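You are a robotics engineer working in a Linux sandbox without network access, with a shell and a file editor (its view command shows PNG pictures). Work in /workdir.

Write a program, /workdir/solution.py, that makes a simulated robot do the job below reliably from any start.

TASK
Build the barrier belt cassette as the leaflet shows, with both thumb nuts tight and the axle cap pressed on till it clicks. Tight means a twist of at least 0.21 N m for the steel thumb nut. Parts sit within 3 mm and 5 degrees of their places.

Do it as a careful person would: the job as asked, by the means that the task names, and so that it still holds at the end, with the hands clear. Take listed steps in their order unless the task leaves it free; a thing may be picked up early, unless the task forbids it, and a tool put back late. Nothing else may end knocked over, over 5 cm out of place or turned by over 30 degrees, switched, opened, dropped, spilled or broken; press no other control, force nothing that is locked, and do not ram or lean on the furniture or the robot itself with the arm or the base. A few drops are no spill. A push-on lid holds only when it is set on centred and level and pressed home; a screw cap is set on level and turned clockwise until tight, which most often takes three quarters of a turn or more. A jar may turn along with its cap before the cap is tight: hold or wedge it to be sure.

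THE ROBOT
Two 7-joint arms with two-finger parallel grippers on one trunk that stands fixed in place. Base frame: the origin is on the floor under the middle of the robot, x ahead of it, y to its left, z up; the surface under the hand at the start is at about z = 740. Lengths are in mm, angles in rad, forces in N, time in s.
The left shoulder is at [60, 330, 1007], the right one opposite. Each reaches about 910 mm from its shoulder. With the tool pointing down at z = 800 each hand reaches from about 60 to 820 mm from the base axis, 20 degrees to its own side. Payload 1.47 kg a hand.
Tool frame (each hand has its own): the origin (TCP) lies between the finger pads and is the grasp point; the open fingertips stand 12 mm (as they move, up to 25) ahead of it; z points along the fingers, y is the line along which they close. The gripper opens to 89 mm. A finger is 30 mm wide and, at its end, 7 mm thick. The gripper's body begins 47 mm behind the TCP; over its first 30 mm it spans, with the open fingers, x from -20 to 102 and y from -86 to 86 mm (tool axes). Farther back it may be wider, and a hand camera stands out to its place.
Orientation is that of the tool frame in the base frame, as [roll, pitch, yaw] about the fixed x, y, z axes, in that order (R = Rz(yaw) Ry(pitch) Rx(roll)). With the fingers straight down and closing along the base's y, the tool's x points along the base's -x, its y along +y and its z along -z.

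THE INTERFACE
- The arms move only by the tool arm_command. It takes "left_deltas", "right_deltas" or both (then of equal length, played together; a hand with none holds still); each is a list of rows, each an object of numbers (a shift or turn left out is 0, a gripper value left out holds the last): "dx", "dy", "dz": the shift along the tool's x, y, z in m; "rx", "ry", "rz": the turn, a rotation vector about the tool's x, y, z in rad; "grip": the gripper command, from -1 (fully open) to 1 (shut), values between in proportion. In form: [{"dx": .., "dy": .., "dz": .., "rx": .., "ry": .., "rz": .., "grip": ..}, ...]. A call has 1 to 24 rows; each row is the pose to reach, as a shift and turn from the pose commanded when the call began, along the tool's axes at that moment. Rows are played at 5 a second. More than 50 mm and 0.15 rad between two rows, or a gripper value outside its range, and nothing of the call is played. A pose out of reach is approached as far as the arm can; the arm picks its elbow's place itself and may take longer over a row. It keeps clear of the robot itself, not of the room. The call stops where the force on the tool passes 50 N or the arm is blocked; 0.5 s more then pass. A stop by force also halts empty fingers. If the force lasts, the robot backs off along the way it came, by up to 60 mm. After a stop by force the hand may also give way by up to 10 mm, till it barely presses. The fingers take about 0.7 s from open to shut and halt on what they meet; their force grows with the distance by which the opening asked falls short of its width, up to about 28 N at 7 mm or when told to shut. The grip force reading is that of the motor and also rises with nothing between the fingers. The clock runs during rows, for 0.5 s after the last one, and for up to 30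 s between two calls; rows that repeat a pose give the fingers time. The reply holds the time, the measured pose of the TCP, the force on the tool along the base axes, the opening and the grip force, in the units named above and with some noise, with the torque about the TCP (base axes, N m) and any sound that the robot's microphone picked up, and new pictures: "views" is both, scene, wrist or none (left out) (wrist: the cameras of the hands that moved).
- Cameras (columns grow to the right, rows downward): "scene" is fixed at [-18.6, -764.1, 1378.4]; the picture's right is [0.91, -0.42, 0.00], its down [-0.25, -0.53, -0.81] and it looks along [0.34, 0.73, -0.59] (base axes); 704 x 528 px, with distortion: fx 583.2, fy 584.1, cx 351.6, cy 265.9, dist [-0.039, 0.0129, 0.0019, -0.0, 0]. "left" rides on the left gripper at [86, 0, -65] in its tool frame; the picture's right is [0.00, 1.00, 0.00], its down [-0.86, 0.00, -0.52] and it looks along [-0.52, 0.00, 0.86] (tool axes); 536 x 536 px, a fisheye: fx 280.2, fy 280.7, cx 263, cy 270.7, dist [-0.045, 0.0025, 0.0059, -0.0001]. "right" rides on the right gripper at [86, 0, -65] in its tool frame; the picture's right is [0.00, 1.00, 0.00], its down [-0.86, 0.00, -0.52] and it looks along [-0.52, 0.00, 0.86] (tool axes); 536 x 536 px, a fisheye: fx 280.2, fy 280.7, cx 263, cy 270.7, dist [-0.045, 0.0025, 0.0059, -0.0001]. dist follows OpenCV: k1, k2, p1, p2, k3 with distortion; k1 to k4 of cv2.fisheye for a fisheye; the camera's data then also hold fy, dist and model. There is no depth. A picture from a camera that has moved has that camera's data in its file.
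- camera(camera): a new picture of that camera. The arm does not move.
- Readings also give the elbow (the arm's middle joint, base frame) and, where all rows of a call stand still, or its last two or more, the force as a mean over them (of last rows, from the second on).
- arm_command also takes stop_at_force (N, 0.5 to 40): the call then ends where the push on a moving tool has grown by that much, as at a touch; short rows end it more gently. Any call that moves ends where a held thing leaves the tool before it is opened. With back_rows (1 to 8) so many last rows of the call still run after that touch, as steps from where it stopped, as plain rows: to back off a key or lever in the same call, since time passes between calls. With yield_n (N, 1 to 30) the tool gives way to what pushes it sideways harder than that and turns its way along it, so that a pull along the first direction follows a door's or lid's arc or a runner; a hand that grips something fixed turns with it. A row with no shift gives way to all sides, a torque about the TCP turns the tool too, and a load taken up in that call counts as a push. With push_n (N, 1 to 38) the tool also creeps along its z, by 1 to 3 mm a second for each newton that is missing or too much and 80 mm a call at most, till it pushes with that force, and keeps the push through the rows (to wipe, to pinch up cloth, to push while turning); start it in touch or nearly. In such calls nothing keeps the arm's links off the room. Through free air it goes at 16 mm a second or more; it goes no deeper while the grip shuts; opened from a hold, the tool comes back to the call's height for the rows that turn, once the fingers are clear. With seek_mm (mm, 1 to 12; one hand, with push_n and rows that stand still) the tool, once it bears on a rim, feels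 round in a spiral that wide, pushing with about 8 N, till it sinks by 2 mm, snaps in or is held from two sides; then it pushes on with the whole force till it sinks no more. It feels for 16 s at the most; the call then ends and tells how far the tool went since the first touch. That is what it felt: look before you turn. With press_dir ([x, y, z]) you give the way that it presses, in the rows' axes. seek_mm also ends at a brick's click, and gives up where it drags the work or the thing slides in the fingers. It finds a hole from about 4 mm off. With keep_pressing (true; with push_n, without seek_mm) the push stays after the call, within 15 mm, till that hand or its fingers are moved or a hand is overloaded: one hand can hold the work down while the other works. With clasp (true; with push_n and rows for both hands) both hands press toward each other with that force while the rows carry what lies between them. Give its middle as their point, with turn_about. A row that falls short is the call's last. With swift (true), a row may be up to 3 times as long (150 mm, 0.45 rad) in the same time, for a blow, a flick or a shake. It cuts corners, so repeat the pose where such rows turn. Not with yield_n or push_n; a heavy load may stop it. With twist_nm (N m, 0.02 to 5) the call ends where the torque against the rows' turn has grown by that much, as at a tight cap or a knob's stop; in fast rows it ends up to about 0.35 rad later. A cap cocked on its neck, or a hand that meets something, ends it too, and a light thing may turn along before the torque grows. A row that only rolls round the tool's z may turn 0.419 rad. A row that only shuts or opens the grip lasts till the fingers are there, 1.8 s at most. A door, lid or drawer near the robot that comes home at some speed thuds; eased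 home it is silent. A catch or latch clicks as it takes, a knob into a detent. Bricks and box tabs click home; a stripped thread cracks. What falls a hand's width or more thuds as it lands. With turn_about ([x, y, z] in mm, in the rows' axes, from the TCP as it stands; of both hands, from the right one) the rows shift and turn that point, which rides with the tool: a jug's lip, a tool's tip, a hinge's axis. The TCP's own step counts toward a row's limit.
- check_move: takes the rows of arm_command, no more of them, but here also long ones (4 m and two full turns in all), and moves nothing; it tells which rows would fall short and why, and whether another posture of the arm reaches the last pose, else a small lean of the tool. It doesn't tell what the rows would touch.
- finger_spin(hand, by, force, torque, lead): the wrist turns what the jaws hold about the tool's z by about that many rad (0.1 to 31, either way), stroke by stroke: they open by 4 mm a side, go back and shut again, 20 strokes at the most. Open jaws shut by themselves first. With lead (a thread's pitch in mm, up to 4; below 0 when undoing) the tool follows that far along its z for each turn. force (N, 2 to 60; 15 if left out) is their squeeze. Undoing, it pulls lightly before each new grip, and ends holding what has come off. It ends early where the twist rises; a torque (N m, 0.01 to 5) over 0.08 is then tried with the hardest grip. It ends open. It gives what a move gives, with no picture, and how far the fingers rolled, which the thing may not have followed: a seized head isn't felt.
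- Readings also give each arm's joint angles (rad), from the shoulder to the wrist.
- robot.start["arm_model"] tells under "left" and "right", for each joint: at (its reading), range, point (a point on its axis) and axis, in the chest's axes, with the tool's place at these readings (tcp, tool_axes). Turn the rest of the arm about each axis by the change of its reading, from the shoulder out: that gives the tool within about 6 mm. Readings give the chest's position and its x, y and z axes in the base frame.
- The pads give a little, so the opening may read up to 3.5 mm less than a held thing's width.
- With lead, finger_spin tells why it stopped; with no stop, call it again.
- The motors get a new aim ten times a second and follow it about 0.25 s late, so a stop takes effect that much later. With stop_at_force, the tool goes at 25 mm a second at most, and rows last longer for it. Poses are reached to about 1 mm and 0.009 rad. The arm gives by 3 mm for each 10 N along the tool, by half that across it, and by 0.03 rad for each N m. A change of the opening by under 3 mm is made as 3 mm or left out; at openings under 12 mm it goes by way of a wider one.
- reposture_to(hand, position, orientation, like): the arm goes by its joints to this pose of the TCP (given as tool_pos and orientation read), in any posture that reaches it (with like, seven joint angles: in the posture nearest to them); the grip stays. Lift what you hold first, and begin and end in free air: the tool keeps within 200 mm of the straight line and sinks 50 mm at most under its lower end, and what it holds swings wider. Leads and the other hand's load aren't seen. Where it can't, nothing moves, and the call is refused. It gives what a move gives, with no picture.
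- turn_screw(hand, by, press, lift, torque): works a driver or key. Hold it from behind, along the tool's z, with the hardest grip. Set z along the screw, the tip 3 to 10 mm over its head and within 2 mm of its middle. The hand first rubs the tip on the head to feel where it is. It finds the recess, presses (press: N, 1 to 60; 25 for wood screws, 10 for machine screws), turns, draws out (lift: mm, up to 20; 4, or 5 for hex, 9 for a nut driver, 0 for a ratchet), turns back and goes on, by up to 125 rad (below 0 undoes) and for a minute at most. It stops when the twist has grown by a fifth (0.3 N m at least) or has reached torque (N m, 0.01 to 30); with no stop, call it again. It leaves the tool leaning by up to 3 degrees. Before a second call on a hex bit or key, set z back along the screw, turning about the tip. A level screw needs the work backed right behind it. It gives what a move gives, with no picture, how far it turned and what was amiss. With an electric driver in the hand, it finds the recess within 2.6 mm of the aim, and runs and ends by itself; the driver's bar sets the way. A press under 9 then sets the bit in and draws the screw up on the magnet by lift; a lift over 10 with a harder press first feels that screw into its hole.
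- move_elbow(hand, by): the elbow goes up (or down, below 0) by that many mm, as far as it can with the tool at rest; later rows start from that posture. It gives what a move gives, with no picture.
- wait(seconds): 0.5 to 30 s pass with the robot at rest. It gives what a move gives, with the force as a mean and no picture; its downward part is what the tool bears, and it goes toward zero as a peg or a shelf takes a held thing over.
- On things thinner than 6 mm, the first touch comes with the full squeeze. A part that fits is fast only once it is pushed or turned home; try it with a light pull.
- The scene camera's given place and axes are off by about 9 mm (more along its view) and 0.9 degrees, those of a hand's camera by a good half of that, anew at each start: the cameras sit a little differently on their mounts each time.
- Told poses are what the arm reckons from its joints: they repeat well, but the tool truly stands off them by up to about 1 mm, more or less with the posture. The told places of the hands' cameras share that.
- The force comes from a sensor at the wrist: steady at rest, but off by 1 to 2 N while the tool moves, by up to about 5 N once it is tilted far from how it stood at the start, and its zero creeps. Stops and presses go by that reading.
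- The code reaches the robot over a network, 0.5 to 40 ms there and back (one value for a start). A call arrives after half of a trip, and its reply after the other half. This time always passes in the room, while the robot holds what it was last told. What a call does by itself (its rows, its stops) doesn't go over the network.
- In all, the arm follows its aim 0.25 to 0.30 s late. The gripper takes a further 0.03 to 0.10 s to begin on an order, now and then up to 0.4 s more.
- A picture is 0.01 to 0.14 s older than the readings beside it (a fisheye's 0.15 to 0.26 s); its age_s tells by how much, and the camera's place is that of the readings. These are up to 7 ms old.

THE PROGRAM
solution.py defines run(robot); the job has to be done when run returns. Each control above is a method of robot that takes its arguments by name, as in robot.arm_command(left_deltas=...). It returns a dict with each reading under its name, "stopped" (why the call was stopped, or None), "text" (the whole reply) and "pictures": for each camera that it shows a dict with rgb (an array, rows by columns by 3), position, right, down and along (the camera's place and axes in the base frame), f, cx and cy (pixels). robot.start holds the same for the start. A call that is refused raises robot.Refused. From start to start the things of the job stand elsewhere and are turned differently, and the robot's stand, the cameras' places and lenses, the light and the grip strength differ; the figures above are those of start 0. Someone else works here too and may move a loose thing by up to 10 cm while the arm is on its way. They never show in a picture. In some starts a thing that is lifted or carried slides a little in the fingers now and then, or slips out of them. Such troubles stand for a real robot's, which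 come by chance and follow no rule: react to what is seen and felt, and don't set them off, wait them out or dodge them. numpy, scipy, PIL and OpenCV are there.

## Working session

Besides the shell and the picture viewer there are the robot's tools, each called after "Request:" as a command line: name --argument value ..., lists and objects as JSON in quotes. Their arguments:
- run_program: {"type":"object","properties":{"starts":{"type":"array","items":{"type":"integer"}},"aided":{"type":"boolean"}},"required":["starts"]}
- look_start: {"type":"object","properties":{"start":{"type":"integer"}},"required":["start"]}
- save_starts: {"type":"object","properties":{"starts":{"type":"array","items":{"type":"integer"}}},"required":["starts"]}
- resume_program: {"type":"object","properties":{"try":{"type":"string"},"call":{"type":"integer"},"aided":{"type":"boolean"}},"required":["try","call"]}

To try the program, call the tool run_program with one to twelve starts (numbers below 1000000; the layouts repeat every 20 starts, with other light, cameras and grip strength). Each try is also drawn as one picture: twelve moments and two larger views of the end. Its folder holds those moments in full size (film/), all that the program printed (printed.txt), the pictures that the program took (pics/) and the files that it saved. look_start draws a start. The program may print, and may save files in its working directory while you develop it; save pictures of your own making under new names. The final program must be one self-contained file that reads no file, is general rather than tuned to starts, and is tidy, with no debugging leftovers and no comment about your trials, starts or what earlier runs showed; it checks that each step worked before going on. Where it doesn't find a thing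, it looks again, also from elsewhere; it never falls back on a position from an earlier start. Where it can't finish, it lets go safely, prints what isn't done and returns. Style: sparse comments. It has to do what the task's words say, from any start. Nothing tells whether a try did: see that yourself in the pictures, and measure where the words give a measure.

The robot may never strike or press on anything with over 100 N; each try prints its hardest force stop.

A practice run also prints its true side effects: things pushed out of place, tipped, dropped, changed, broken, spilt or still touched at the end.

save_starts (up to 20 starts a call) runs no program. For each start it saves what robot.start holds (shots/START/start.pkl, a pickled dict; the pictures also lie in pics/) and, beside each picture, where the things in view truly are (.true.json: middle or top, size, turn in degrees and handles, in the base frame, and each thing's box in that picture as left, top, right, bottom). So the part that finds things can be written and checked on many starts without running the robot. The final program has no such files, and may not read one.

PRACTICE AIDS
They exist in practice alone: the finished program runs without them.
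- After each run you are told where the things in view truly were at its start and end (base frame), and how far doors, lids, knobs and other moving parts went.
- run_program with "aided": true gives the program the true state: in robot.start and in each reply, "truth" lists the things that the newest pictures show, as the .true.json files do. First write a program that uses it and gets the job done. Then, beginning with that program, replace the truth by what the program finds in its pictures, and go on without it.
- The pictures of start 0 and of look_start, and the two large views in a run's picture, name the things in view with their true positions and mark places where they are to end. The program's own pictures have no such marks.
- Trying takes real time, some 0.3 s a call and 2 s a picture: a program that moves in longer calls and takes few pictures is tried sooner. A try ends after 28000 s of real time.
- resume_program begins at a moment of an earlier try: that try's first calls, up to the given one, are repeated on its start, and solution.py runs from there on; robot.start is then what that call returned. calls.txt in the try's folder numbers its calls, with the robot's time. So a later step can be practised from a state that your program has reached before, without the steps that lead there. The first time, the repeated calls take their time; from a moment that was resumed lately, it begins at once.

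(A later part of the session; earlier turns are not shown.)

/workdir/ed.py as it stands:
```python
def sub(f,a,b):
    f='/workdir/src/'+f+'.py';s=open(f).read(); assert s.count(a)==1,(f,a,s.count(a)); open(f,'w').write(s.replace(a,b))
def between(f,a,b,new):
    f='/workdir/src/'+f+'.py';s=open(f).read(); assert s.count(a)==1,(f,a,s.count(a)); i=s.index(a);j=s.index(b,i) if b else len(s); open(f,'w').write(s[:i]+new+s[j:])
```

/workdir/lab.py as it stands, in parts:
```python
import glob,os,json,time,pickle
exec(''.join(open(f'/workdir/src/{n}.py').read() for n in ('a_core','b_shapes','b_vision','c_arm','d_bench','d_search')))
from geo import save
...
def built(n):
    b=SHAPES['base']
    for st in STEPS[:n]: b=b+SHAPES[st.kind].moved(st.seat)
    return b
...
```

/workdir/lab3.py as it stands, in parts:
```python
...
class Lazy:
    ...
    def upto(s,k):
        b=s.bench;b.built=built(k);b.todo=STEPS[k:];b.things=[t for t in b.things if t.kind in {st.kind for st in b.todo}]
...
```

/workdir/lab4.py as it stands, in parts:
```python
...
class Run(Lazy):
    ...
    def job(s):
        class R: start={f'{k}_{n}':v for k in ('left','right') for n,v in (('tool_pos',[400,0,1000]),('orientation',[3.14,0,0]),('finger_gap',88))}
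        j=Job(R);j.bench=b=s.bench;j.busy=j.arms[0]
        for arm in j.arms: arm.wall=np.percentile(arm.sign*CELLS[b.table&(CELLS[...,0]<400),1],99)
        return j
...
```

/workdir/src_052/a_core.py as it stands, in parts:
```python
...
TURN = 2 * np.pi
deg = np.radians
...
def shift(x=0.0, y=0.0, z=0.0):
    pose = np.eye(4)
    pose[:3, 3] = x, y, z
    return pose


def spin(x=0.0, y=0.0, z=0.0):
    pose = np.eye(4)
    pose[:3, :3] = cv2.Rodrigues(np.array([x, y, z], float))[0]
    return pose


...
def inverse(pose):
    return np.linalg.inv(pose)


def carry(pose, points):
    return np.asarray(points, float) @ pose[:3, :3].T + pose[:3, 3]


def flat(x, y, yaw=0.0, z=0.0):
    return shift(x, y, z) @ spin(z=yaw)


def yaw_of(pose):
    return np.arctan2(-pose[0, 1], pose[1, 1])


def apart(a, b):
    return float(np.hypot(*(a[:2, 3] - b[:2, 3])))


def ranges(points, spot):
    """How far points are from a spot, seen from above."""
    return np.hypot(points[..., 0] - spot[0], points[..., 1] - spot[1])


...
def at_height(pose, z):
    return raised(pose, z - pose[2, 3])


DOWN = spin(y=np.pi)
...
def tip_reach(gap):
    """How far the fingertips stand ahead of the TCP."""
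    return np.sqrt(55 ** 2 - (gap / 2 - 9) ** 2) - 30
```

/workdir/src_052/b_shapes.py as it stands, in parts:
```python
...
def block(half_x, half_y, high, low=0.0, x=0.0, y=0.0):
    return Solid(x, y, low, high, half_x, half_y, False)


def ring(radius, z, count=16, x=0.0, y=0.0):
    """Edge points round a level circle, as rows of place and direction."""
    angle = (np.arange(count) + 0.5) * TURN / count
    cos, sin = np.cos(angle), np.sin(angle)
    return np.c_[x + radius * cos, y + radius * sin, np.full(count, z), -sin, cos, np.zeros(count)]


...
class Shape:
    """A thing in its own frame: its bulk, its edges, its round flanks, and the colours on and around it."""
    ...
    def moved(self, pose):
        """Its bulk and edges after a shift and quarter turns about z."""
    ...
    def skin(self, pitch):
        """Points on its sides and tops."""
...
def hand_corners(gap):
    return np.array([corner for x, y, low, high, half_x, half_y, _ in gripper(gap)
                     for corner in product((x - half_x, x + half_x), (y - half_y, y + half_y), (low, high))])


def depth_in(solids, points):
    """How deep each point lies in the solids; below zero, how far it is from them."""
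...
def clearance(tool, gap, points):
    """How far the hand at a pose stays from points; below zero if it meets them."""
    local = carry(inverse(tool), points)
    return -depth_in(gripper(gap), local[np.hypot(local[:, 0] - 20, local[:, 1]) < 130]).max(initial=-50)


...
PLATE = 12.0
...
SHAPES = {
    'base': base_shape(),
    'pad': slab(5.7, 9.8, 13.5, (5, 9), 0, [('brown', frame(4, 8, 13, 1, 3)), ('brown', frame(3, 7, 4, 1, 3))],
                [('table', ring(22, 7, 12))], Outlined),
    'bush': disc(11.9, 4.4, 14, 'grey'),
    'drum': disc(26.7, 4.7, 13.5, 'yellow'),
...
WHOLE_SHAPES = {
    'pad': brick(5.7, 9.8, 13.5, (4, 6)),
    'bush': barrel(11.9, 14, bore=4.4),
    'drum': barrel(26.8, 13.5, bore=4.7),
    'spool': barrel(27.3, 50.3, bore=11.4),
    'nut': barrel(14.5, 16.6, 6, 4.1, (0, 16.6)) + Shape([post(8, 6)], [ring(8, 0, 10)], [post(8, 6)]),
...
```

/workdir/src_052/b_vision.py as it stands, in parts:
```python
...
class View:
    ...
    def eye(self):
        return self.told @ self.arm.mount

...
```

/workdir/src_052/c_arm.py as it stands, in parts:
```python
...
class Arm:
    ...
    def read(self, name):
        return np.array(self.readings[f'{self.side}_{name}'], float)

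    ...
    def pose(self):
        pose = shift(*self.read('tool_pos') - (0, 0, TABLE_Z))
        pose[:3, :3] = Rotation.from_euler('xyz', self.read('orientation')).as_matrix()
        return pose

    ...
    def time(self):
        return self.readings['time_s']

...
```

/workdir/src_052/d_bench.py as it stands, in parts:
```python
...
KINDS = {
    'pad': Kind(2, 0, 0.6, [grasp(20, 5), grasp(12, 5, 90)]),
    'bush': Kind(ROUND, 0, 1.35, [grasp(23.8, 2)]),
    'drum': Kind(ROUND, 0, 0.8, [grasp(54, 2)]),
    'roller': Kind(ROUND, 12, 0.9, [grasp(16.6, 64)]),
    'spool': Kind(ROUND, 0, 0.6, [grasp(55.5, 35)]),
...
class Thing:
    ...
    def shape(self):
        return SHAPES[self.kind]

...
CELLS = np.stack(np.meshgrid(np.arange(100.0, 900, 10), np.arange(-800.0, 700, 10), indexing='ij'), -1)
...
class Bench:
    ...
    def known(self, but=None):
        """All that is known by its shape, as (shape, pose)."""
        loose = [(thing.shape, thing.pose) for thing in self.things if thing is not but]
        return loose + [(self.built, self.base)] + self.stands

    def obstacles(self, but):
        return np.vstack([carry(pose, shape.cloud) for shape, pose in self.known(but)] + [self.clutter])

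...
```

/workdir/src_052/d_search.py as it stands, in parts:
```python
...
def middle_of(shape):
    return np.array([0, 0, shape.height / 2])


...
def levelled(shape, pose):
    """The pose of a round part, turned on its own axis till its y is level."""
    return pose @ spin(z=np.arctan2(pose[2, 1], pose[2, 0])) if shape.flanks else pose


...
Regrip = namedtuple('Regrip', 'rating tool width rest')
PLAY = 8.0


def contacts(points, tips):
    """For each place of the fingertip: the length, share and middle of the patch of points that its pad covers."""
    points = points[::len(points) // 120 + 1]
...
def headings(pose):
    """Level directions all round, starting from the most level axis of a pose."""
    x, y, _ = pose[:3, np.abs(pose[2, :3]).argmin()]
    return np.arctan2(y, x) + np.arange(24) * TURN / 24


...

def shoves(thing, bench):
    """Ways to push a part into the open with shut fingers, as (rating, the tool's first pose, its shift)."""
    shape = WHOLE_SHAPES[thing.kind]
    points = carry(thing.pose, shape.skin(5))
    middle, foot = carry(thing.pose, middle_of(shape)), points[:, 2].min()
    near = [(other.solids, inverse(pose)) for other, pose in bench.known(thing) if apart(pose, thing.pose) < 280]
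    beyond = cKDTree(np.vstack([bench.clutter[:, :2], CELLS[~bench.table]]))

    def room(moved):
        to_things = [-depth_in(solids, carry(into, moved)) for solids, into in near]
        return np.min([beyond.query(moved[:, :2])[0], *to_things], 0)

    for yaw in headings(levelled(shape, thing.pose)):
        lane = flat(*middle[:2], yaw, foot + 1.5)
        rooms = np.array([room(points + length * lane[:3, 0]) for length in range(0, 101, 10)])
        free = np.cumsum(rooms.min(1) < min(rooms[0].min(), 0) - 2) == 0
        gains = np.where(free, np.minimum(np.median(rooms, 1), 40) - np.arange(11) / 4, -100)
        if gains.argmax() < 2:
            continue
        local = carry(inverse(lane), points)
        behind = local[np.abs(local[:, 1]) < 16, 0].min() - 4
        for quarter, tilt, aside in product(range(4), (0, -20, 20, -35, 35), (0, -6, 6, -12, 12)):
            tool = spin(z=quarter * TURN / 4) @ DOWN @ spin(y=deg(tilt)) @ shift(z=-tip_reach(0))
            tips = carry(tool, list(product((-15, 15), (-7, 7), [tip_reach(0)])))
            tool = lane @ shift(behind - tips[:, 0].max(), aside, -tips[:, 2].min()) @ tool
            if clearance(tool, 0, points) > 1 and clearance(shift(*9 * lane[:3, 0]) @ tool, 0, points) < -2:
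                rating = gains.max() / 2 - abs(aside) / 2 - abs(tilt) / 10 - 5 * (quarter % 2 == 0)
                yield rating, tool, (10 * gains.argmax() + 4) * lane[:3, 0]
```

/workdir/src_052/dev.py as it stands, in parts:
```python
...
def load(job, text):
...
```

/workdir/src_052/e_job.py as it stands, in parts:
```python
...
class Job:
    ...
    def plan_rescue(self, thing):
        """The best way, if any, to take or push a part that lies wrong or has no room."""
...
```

View /workdir/v/sheet.png

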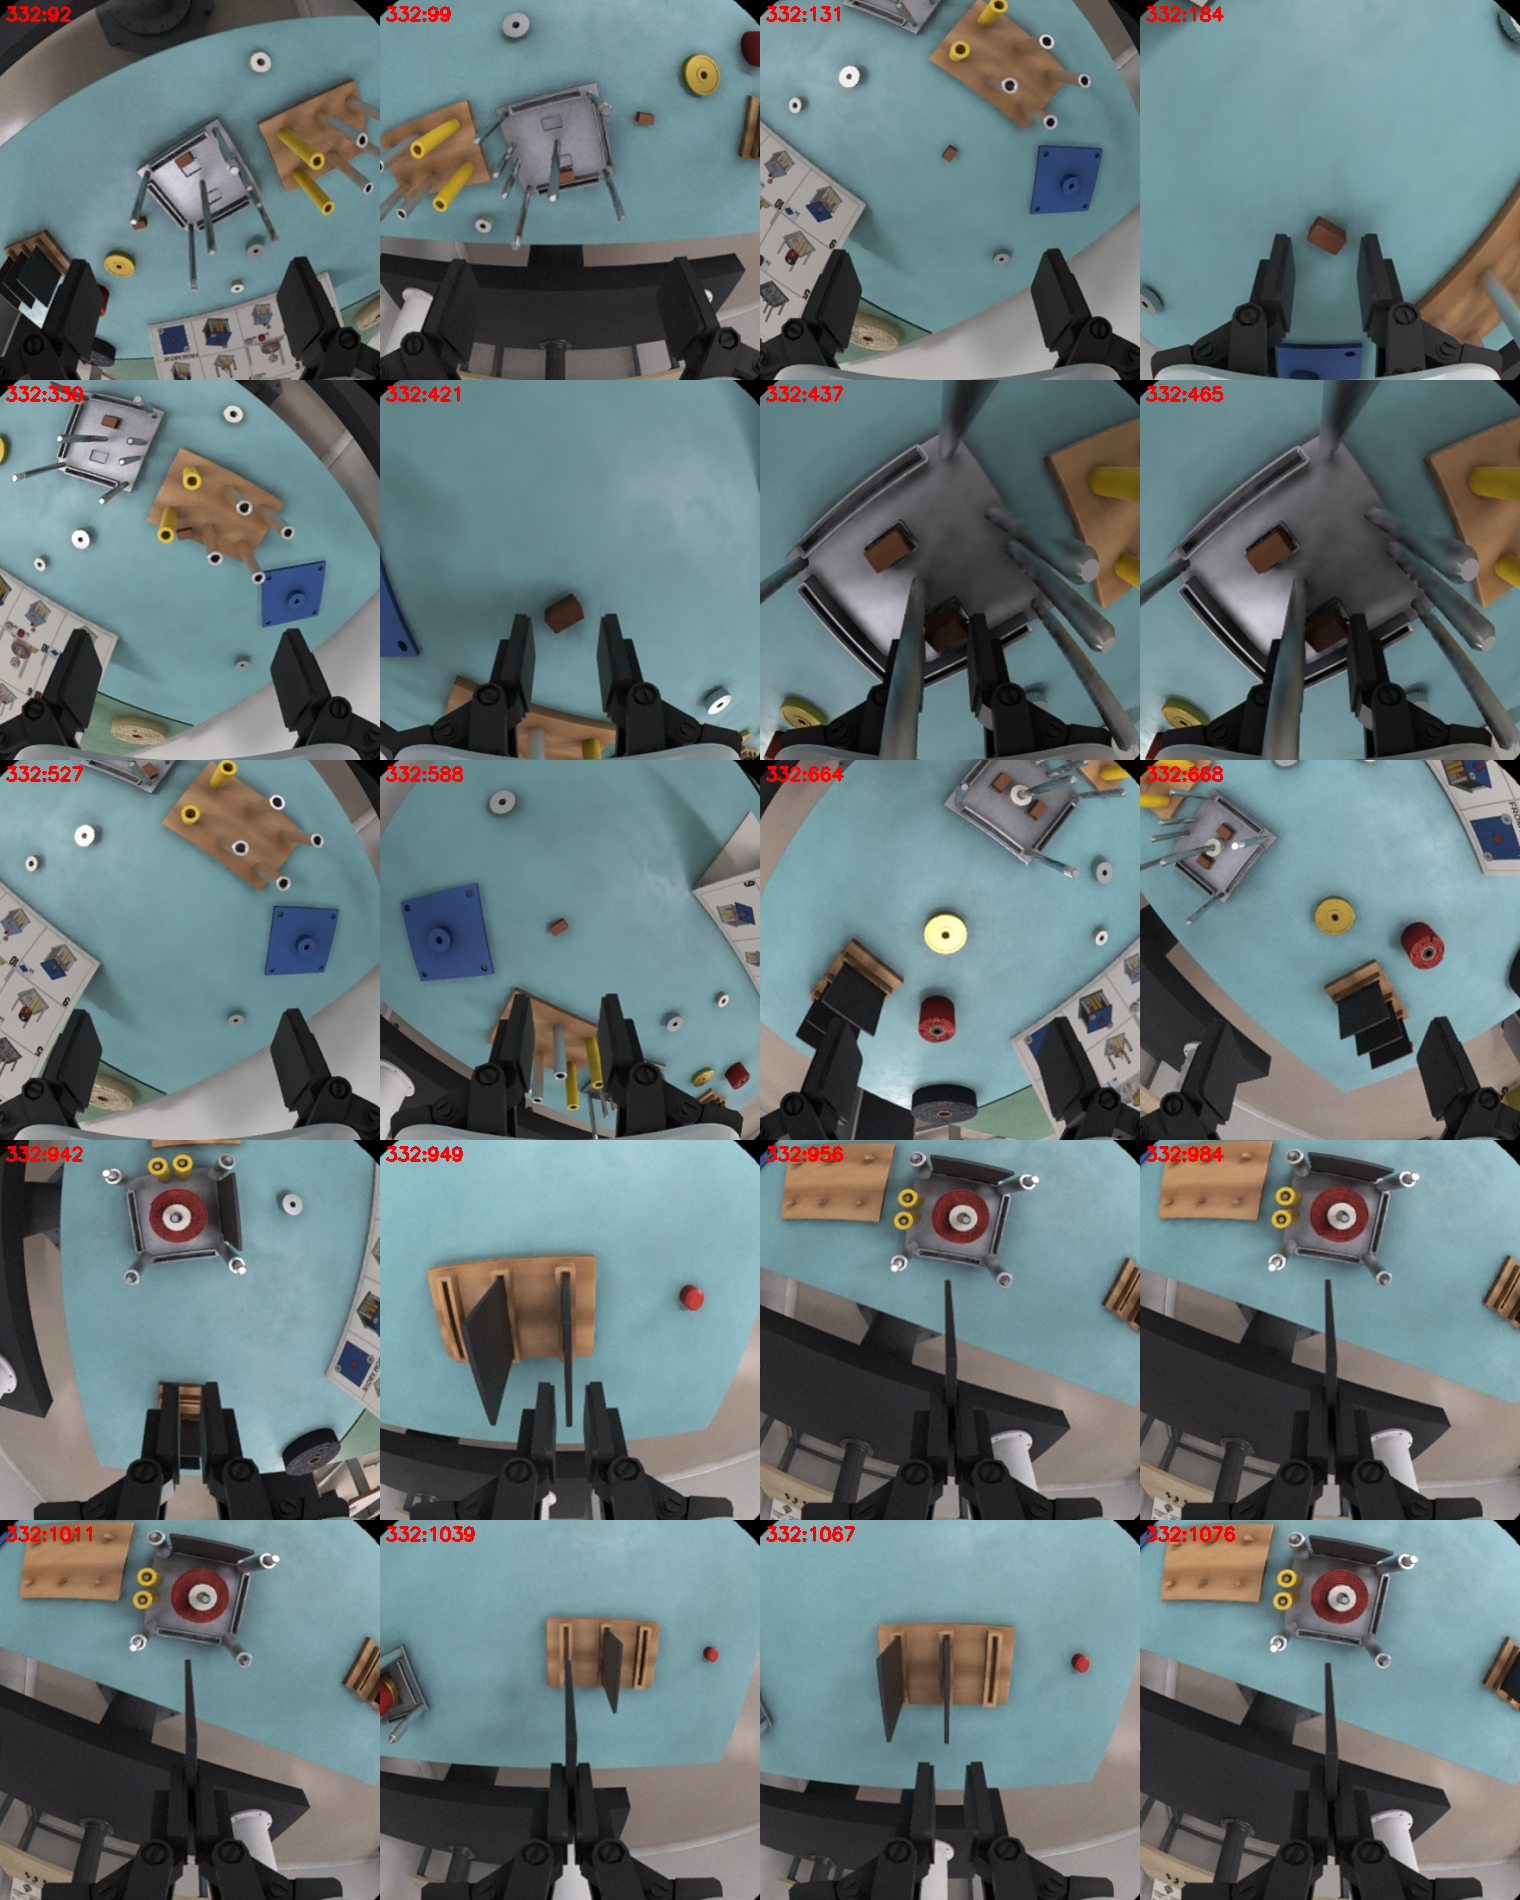

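```bash
cd /workdir && cat > t84.py <<'EOF'
import sys,time
exec(open('/workdir/lab4.py').read())
from scipy.optimize import differential_evolution as de
np.set_printoptions(precision=1,suppress=True,linewidth=200)
R=Run('052_start331');j=R.job();b=j.bench;b.things=[];b.stands=[];b.clutter=np.array([[900.,900,0]]);b.base=flat(450,0,0.3)
kind=sys.argv[1];k=int(sys.argv[2]);R.upto(k);rng=np.random.default_rng(int(sys.argv[3]));shape=WHOLE_SHAPES[kind]
cloud=b.built.skin(4);cloud=cloud[cloud[:,2]>12.5]
def fine(L,play):
    pts=carry(L,shape.skin(3));c=carry(L,middle_of(shape))
    def tool_of(v):
        ax=flat(0,0,v[0])@DOWN@spin(x=v[2])@spin(y=v[1]);p=(pts-c)@ax[:3,:3];w=np.ptp(p[:,1])
        return shift(*c)@ax@shift(v[3],0,v[4]-tip_reach(w)),w
    def f(v):
        t,w=tool_of(v)
        return -min(clearance(t,w+play,cloud),carry(t,hand_corners(w))[:,2].min()-PLATE+1.5,4)
    r=de(f,[(0,TURN),(-1.1,1.1),(-.1,.1),(-12,12),(-2,8)],maxiter=25,popsize=16,seed=0,polish=False,tol=0,atol=0.05)
    return -r.fun,r.x
poses=[pickle.load(open('t83.pkl','rb'))] if kind=='pad' and sys.argv[3]=='0' else []
while len(poses)<14:
    L=flat(*rng.uniform(-52,52,2),rng.uniform(0,TURN),PLATE)
    if depth_in(b.built.solids[1:],carry(L,shape.skin(3))).max()<0: poses.append(L)
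for L in poses:
    t=Thing(kind,b.base@L);b.things=[t];m=j.plan_rescue(t);o=b.obstacles(t)
    cur=('none' if not m else '%s %.1f'%('push' if m.push is not None else 'grip',clearance(m.tool,m.hold.width+PLAY*(m.push is None),carry(b.base,cloud))))
    r,x=fine(L,4);print(L[:2,3],'%4.0f'%np.degrees(yaw_of(L)),'now',cur,'| fine %.1f'%r,np.degrees(x[:3]),x[3:],flush=True)
EOF
(timeout 560 python3 t84.py pad 0 0 > /tmp/a.txt & timeout 560 python3 t84.py bush 2 1 > /tmp/b.txt; wait); cat /tmp/a.txt; echo; cat /tmp/b.txt
```

```text
Traceback (most recent call last):
Traceback (most recent call last):
  File "/workdir/t84.py", line 5, in <module>
    R=Run('052_start331');j=R.job();b=j.bench;b.things=[];b.stands=[];b.clutter=np.array([[900.,900,0]]);b.base=flat(450,0,0.3)
  File "<string>", line 5, in __init__
  File "/workdir/t84.py", line 5, in <module>
    R=Run('052_start331');j=R.job();b=j.bench;b.things=[];b.stands=[];b.clutter=np.array([[900.,900,0]]);b.base=flat(450,0,0.3)
  File "<string>", line 5, in __init__
FileNotFoundError: [Errno 2] No such file or directory: '/workdir/runs/052_start331/cal.pkl'
FileNotFoundError: [Errno 2] No such file or directory: '/workdir/runs/052_start331/cal.pkl'
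```

```bash
cd /workdir && sed -i 's/052_start331/052_start332/' t84.py && (timeout 560 python3 t84.py pad 0 0 > /tmp/a.txt & timeout 560 python3 t84.py bush 2 1 > /tmp/b.txt; wait); cat /tmp/a.txt; echo; cat /tmp/b.txt
```

```text
[ 24.1 -22.3]  -71 now grip -2.6 | fine 0.7 [225.4 -20.6   1.6] [-4.4 -0.1]
[ 14.2 -23.9]   15 now grip -2.8 | fine 0.3 [274.3  61.9  -1.6] [ 7.  -1.3]
[11.1 23.9] -164 now grip 0.1 | fine 4.0 [96.  57.1  2.8] [12.  -0.5]
[-20.8  -8. ]   10 now grip 1.2 | fine 1.7 [175.8  61.9   2.9] [10.  -0.1]
[ 12.  -12.1]   -1 now grip -1.7 | fine -2.8 [240.2 -16.9  -0.2] [ 5.5 -1.5]
[ 19.6 -11.6]   49 now grip -1.1 | fine -0.4 [234.5 -12.1   0.2] [ 7.8 -1. ]
[23.   2.6]  112 now grip -3.6 | fine 1.6 [355.5  50.5   3.8] [ 7.1 -1.4]
[-14.8   7.4]  116 now grip -3.1 | fine -0.7 [294.9  -5.1  -3.7] [ 8.3 -1.6]
[  9.8 -16.9]  141 now grip -2.6 | fine -1.0 [219.6 -16.7   4. ] [11.3 -1.6]
[-17.  -36.4]  162 now grip -2.9 | fine 0.6 [271.8  59.5   0.1] [8.2 2.8]
[ 30.8 -28. ]   19 now grip -2.9 | fine -0.4 [328.1  52.1  -4.8] [11.9  3.7]
[ -9.9 -31.4]   33 now grip -2.8 | fine -2.0 [269.6  52.8   0. ] [8.3 0.5]
[  8.4 -20.9] -118 now grip -3.4 | fine -2.0 [258.2  62.4  -1.5] [11.9  5.9]
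[-7.8 12.5]   -2 now grip -0.7 | fine -1.8 [232.9 -12.4  -5.2] [11.3  0.1]

[-17.7  30. ]  109 now grip -0.3 | fine 0.5 [81.6 56.7  0.9] [11.4  0.9]
[-30.8 -24.7]  -90 now grip -2.6 | fine -0.6 [212.1  51.8   5.3] [11.6  0.7]
[-23.2 -35.3]  -11 now grip -3.0 | fine -2.2 [270.2  62.6   0. ] [10.2  2.3]
[  9.7 -24.9]  -58 now grip -3.0 | fine -2.4 [250.6  55.5   4.4] [ 5.8 -1.5]
[ 29.9 -32.1]  -71 now grip -1.5 | fine -0.1 [336.9  47.7   0.1] [11.1 -0.7]
[-32.1 -43.5]  -52 now grip 0.8 | fine 4.0 [183.3  48.7   4.9] [11.9 -0.9]
[22.9 34.9]  101 now grip -1.9 | fine -1.7 [60.8 -4.  -5.7] [-2.8 -1. ]
[-26.5  27.9]   76 now grip -0.8 | fine -1.2 [107.    5.5  -4.1] [ 9.  -0.7]
[ 19.9 -33.4]  143 now grip -3.0 | fine -0.9 [267.   60.2  -0. ] [6.4 3.2]
[-8.2 17.2]  164 now grip -0.5 | fine -1.2 [230.2  -8.2   0.2] [ 9.6 -0. ]
[ 9.  35.3]  -98 now grip 1.4 | fine 2.4 [271.3 -43.8  -1.7] [-11.9  -0.9]
[ -1.2 -29.9]   48 now grip -1.9 | fine -1.1 [269.3  49.9   3.4] [11.4  3.6]
[ 0.6 29.6]  106 now grip 0.1 | fine 1.6 [94.5 57.3  3.9] [11.8  0. ]
[ 36.1 -39.1]  -96 now grip -1.4 | fine 1.3 [ 1.  40.8 -5.5] [11.1 -0.7]
```

```bash
cd /workdir && cat > p.py <<'EOF'
from ed import *
between('d_search', "def shoves(thing, bench):", None, '''def lanes(thing, bench):
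    """Straight ways to push a part, as (the lane's frame, how far back the part ends, the gain for each 10 mm)."""
    shape = WHOLE_SHAPES[thing.kind]
    points = carry(thing.pose, shape.skin(5))
    middle, foot = carry(thing.pose, middle_of(shape)), points[:, 2].min()
    near = [(other.solids, inverse(pose)) for other, pose in bench.known(thing) + [(POCKETS, bench.base)]
            if apart(pose, thing.pose) < 280]
    beyond = cKDTree(np.vstack([bench.clutter[:, :2], CELLS[~bench.table]]))
    on_plate = np.abs(carry(inverse(bench.base), middle)[:2]).max() < 56

    def room(moved):
        to_things = [-depth_in(solids, carry(into, moved)) for solids, into in near]
        return np.min([beyond.query(moved[:, :2])[0], *to_things], 0)

    for yaw in headings(levelled(shape, thing.pose)):
        lane = flat(*middle[:2], yaw, foot + 1.5)
        shifts = np.outer(range(0, 101, 10), lane[:3, 0])
        rooms = np.array([room(points + by) for by in shifts])
        free = np.cumsum(rooms.min(1) < min(rooms[0].min(), 0) - 2) == 0
        gains = np.minimum(np.median(rooms, 1), 40)
        if on_plate:
            gains = 40 - np.min([ranges(middle + shifts, spot) for spot in carry(bench.base, WITHIN_REACH)], 0)
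        local = carry(inverse(lane), points)
        yield lane, local[np.abs(local[:, 1]) < 16, 0].min(), np.where(free, gains - np.arange(11) / 4, -100)


def shoves(thing, bench):
    """Ways to push a part into the open with shut fingers, as (rating, the tool's first pose, its shift)."""
    points = carry(thing.pose, WHOLE_SHAPES[thing.kind].skin(5))
    for lane, back, gains in lanes(thing, bench):
        if gains.argmax() < 2:
            continue
        for quarter, tilt, aside in product(range(4), (0, -20, 20, -35, 35), (0, -6, 6, -12, 12)):
            tool = spin(z=quarter * TURN / 4) @ DOWN @ spin(y=deg(tilt)) @ shift(z=-tip_reach(0))
            tips = carry(tool, list(product((-15, 15), (-7, 7), [tip_reach(0)])))
            tool = lane @ shift(back - 4 - tips[:, 0].max(), aside, -tips[:, 2].min()) @ tool
            if clearance(tool, 0, points) > 1 and clearance(shift(*9 * lane[:3, 0]) @ tool, 0, points) < -2:
                rating = gains.max() / 2 - abs(aside) / 2 - abs(tilt) / 10 - 5 * (quarter % 2 == 0)
                yield rating, tool, (10 * gains.argmax() + 4) * lane[:3, 0]


def pokes(thing, bench):
    """Ways to push a part with the foot of a pillar, as (rating, the pillar's first poses, its shift)."""
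    pillar, hold = SHAPES['pillar'], KINDS['pillar'].holds[0]
    others = np.vstack([carry(pose, shape.skin(4)) for shape, pose in bench.known(thing)] + [bench.clutter])
    others = others[ranges(others, thing.pose[:2, 3]) < 180]
    leans = [np.eye(4)] + [spin(*point[:3]) for point in ring(deg(LEAN), 0, 6)]
    ways = [(gains[steps] - gains[0] - 3 * (lean is not leans[0]), lane @ shift(back - 10.5, 0, 3.5) @ lean,
             (10 * steps + 3) * lane[:3, 0])
            for lane, back, gains in lanes(thing, bench) for steps, lean in product(range(1, 5), leans)]
    for rating, start, push in sorted((way for way in ways if way[0] > 0), key=lambda way: -way[0]):
        shifts = [shift(*by) for by in np.linspace(0, push, 4)] + [shift(z=30), shift(z=60)]
        if all(depth_in(pillar.solids, carry(inverse(by @ start), others)).max() < -1 for by in shifts):
            poses = [pose for pose in (start @ spin(z=turn) for turn in np.arange(12) * TURN / 12)
                     if all(clearance(by @ pose @ hold.tool, hold.width, others) > 1 for by in shifts)]
            if poses:
                yield rating, poses, push
''')
sub('d_search', "PLAY = 8.0\n", '''PLAY = 8.0
LEAN = 12
POCKETS = Shape([block(7.6, 11.6, 20, x=x) for x in (-25, 25)], [])
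WITHIN_REACH = [(0, 42, 0), (42, 0, 0), (-42, 0, 0), (30, -65, 0), (-30, -65, 0)]
''')
EOF
python3 p.py; cat > t85.py <<'EOF'
import sys,time
exec(open('/workdir/lab4.py').read())
np.set_printoptions(precision=0,suppress=True,linewidth=200)
R=Run('052_start332');j=R.job();b=j.bench;b.things=[];b.stands=[];b.clutter=np.array([[900.,900,0]]);b.base=flat(450,0,0.3)
kind=sys.argv[1];k=int(sys.argv[2]);R.upto(k);rng=np.random.default_rng(int(sys.argv[3]));shape=WHOLE_SHAPES[kind]
cloud=b.built.skin(4);cloud=cloud[cloud[:,2]>12.5]
poses=[pickle.load(open('t83.pkl','rb'))] if kind=='pad' and sys.argv[3]=='0' else []
while len(poses)<14:
    L=flat(*rng.uniform(-52,52,2),rng.uniform(0,TURN),PLATE)
    if depth_in(b.built.solids[1:]+POCKETS.solids,carry(L,shape.skin(3))).max()<0: poses.append(L)
for L in poses:
    t=Thing(kind,b.base@L);b.things=[t];s=''
    for n in range(5):
        L=inverse(b.base)@t.pose;t0=time.time()
        m=j.plan_rescue(t) if n else None
        r=-9 if not m else clearance(m.tool,m.hold.width+PLAY*(m.push is None),carry(b.base,cloud))
        s+=f' {L[:2,3]} {r:.1f}'
        if r>0 and m.push is None: s+=' OK';break
        t0=time.time();p=next(pokes(t,b),None);s+=' (%.0fs)'%(time.time()-t0)
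        if not p: s+=' STUCK';break
        s+=' lean' if p[1][0][2,2]<.99 else ''
        t.pose=shift(*p[2]*(1-3/np.linalg.norm(p[2])))@t.pose
        if np.abs((inverse(b.base)@t.pose)[:2,3]).max()>59: t.pose=at_height(b.base@shift(y=-12)@inverse(b.base)@t.pose,0)
    print(s,flush=True)
EOF
(timeout 400 python3 t85.py pad 0 0 > /tmp/a.txt & timeout 400 python3 t85.py bush 2 1 > /tmp/b.txt; wait); cat /tmp/a.txt; echo; cat /tmp/b.txt
```

```text
 [ 24. -22.] -9.0 (1s) [ 37. -72.] 3.9 OK
 [ 14. -24.] -9.0 (0s) lean [ 34. -19.] 0.0 OK
 [11. 24.] -9.0 (0s) [-3. 38.] -3.3 (0s) STUCK
 [-17. -36.] -9.0 (1s) lean [-23. -55.] 6.5 OK
 [ 31. -28.] -9.0 (1s) lean [ 33. -58.] 4.0 OK
 [-10. -31.] -9.0 (3s) [-17. -39.] -1.8 (1s) [-21. -48.] 4.7 OK
 [  8. -21.] -9.0 (0s) [ 38. -20.] -2.9 (0s) STUCK
 [-8. 13.] -9.0 (0s) lean [ 8. 38.] 0.4 OK
 [-9. 24.] -9.0 (0s) lean [ 1. 42.] -1.2 (0s) STUCK
 [  6. -25.] -9.0 (0s) [ 36. -19.] -2.5 (1s) lean [ 34. -59.] 5.2 OK
 [-9. 33.] -9.0 (0s) [-2. 40.] 1.1 OK
 [10. 36.] -9.0 (0s) [ 1. 40.] -1.1 (0s) STUCK
 [ 16. -24.] -9.0 (1s) [ 35. -19.] -2.7 (1s) lean [ 34. -71.] 4.6 OK
 [-20. -24.] -9.0 (1s) lean [-30. -52.] 0.4 OK

 [-18.  30.] -9.0 (0s) [ 1. 37.] 2.5 OK
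 [-31. -25.] -9.0 (0s) STUCK
 [-23. -35.] -9.0 (1s) [-30. -43.] 1.1 OK
 [ 10. -25.] -9.0 (0s) [ 30. -24.] -3.1 (0s) lean [ 38. -19.] -2.5 (1s) lean [ 43. -10.] 0.7 OK
 [ 30. -32.] -9.0 (1s) [ 37. -39.] -2.4 (1s) lean [ 39. -59.] 6.8 OK
 [-32. -44.] -9.0 (1s) lean [-29. -75.] 4.9 OK
 [23. 35.] -9.0 (0s) STUCK
 [-26.  28.] -9.0 (0s) [-36.  25.] -1.8 (0s) STUCK
 [ 20. -33.] -9.0 (2s) [ 28. -39.] -0.3 (1s) [ 32. -49.] 4.8 OK
 [ 9. 35.] -9.0 (0s) [-1. 37.] -1.6 (0s) STUCK
 [ -1. -30.] -9.0 (1s) lean [ 25. -44.] 0.8 OK
 [ 1. 30.] -9.0 (0s) [-8. 34.] 0.9 OK
 [ 36. -39.] -9.0 (0s) [ 34. -59.] 4.0 OK
 [11. 32.] -9.0 (0s) [ 2. 37.] 1.8 OK
```

```bash
cd /workdir && cmp solution.py final_v4.py && echo same; wc -l solution.py src/*.py; ls runs | tail -15
```

```text
same
  2037 solution.py
   102 src/a_core.py
   245 src/b_shapes.py
   227 src/b_vision.py
   194 src/c_arm.py
   299 src/d_bench.py
   329 src/d_search.py
   124 src/dev.py
    34 src/dev_gather.py
   708 src/e_job.py
  4299 total
051_start316
051_start318
051_start319
052_start324
052_start325
052_start326
052_start327
052_start328
052_start329
052_start330
052_start331
052_start332
052_start333
052_start334
052_start335
```

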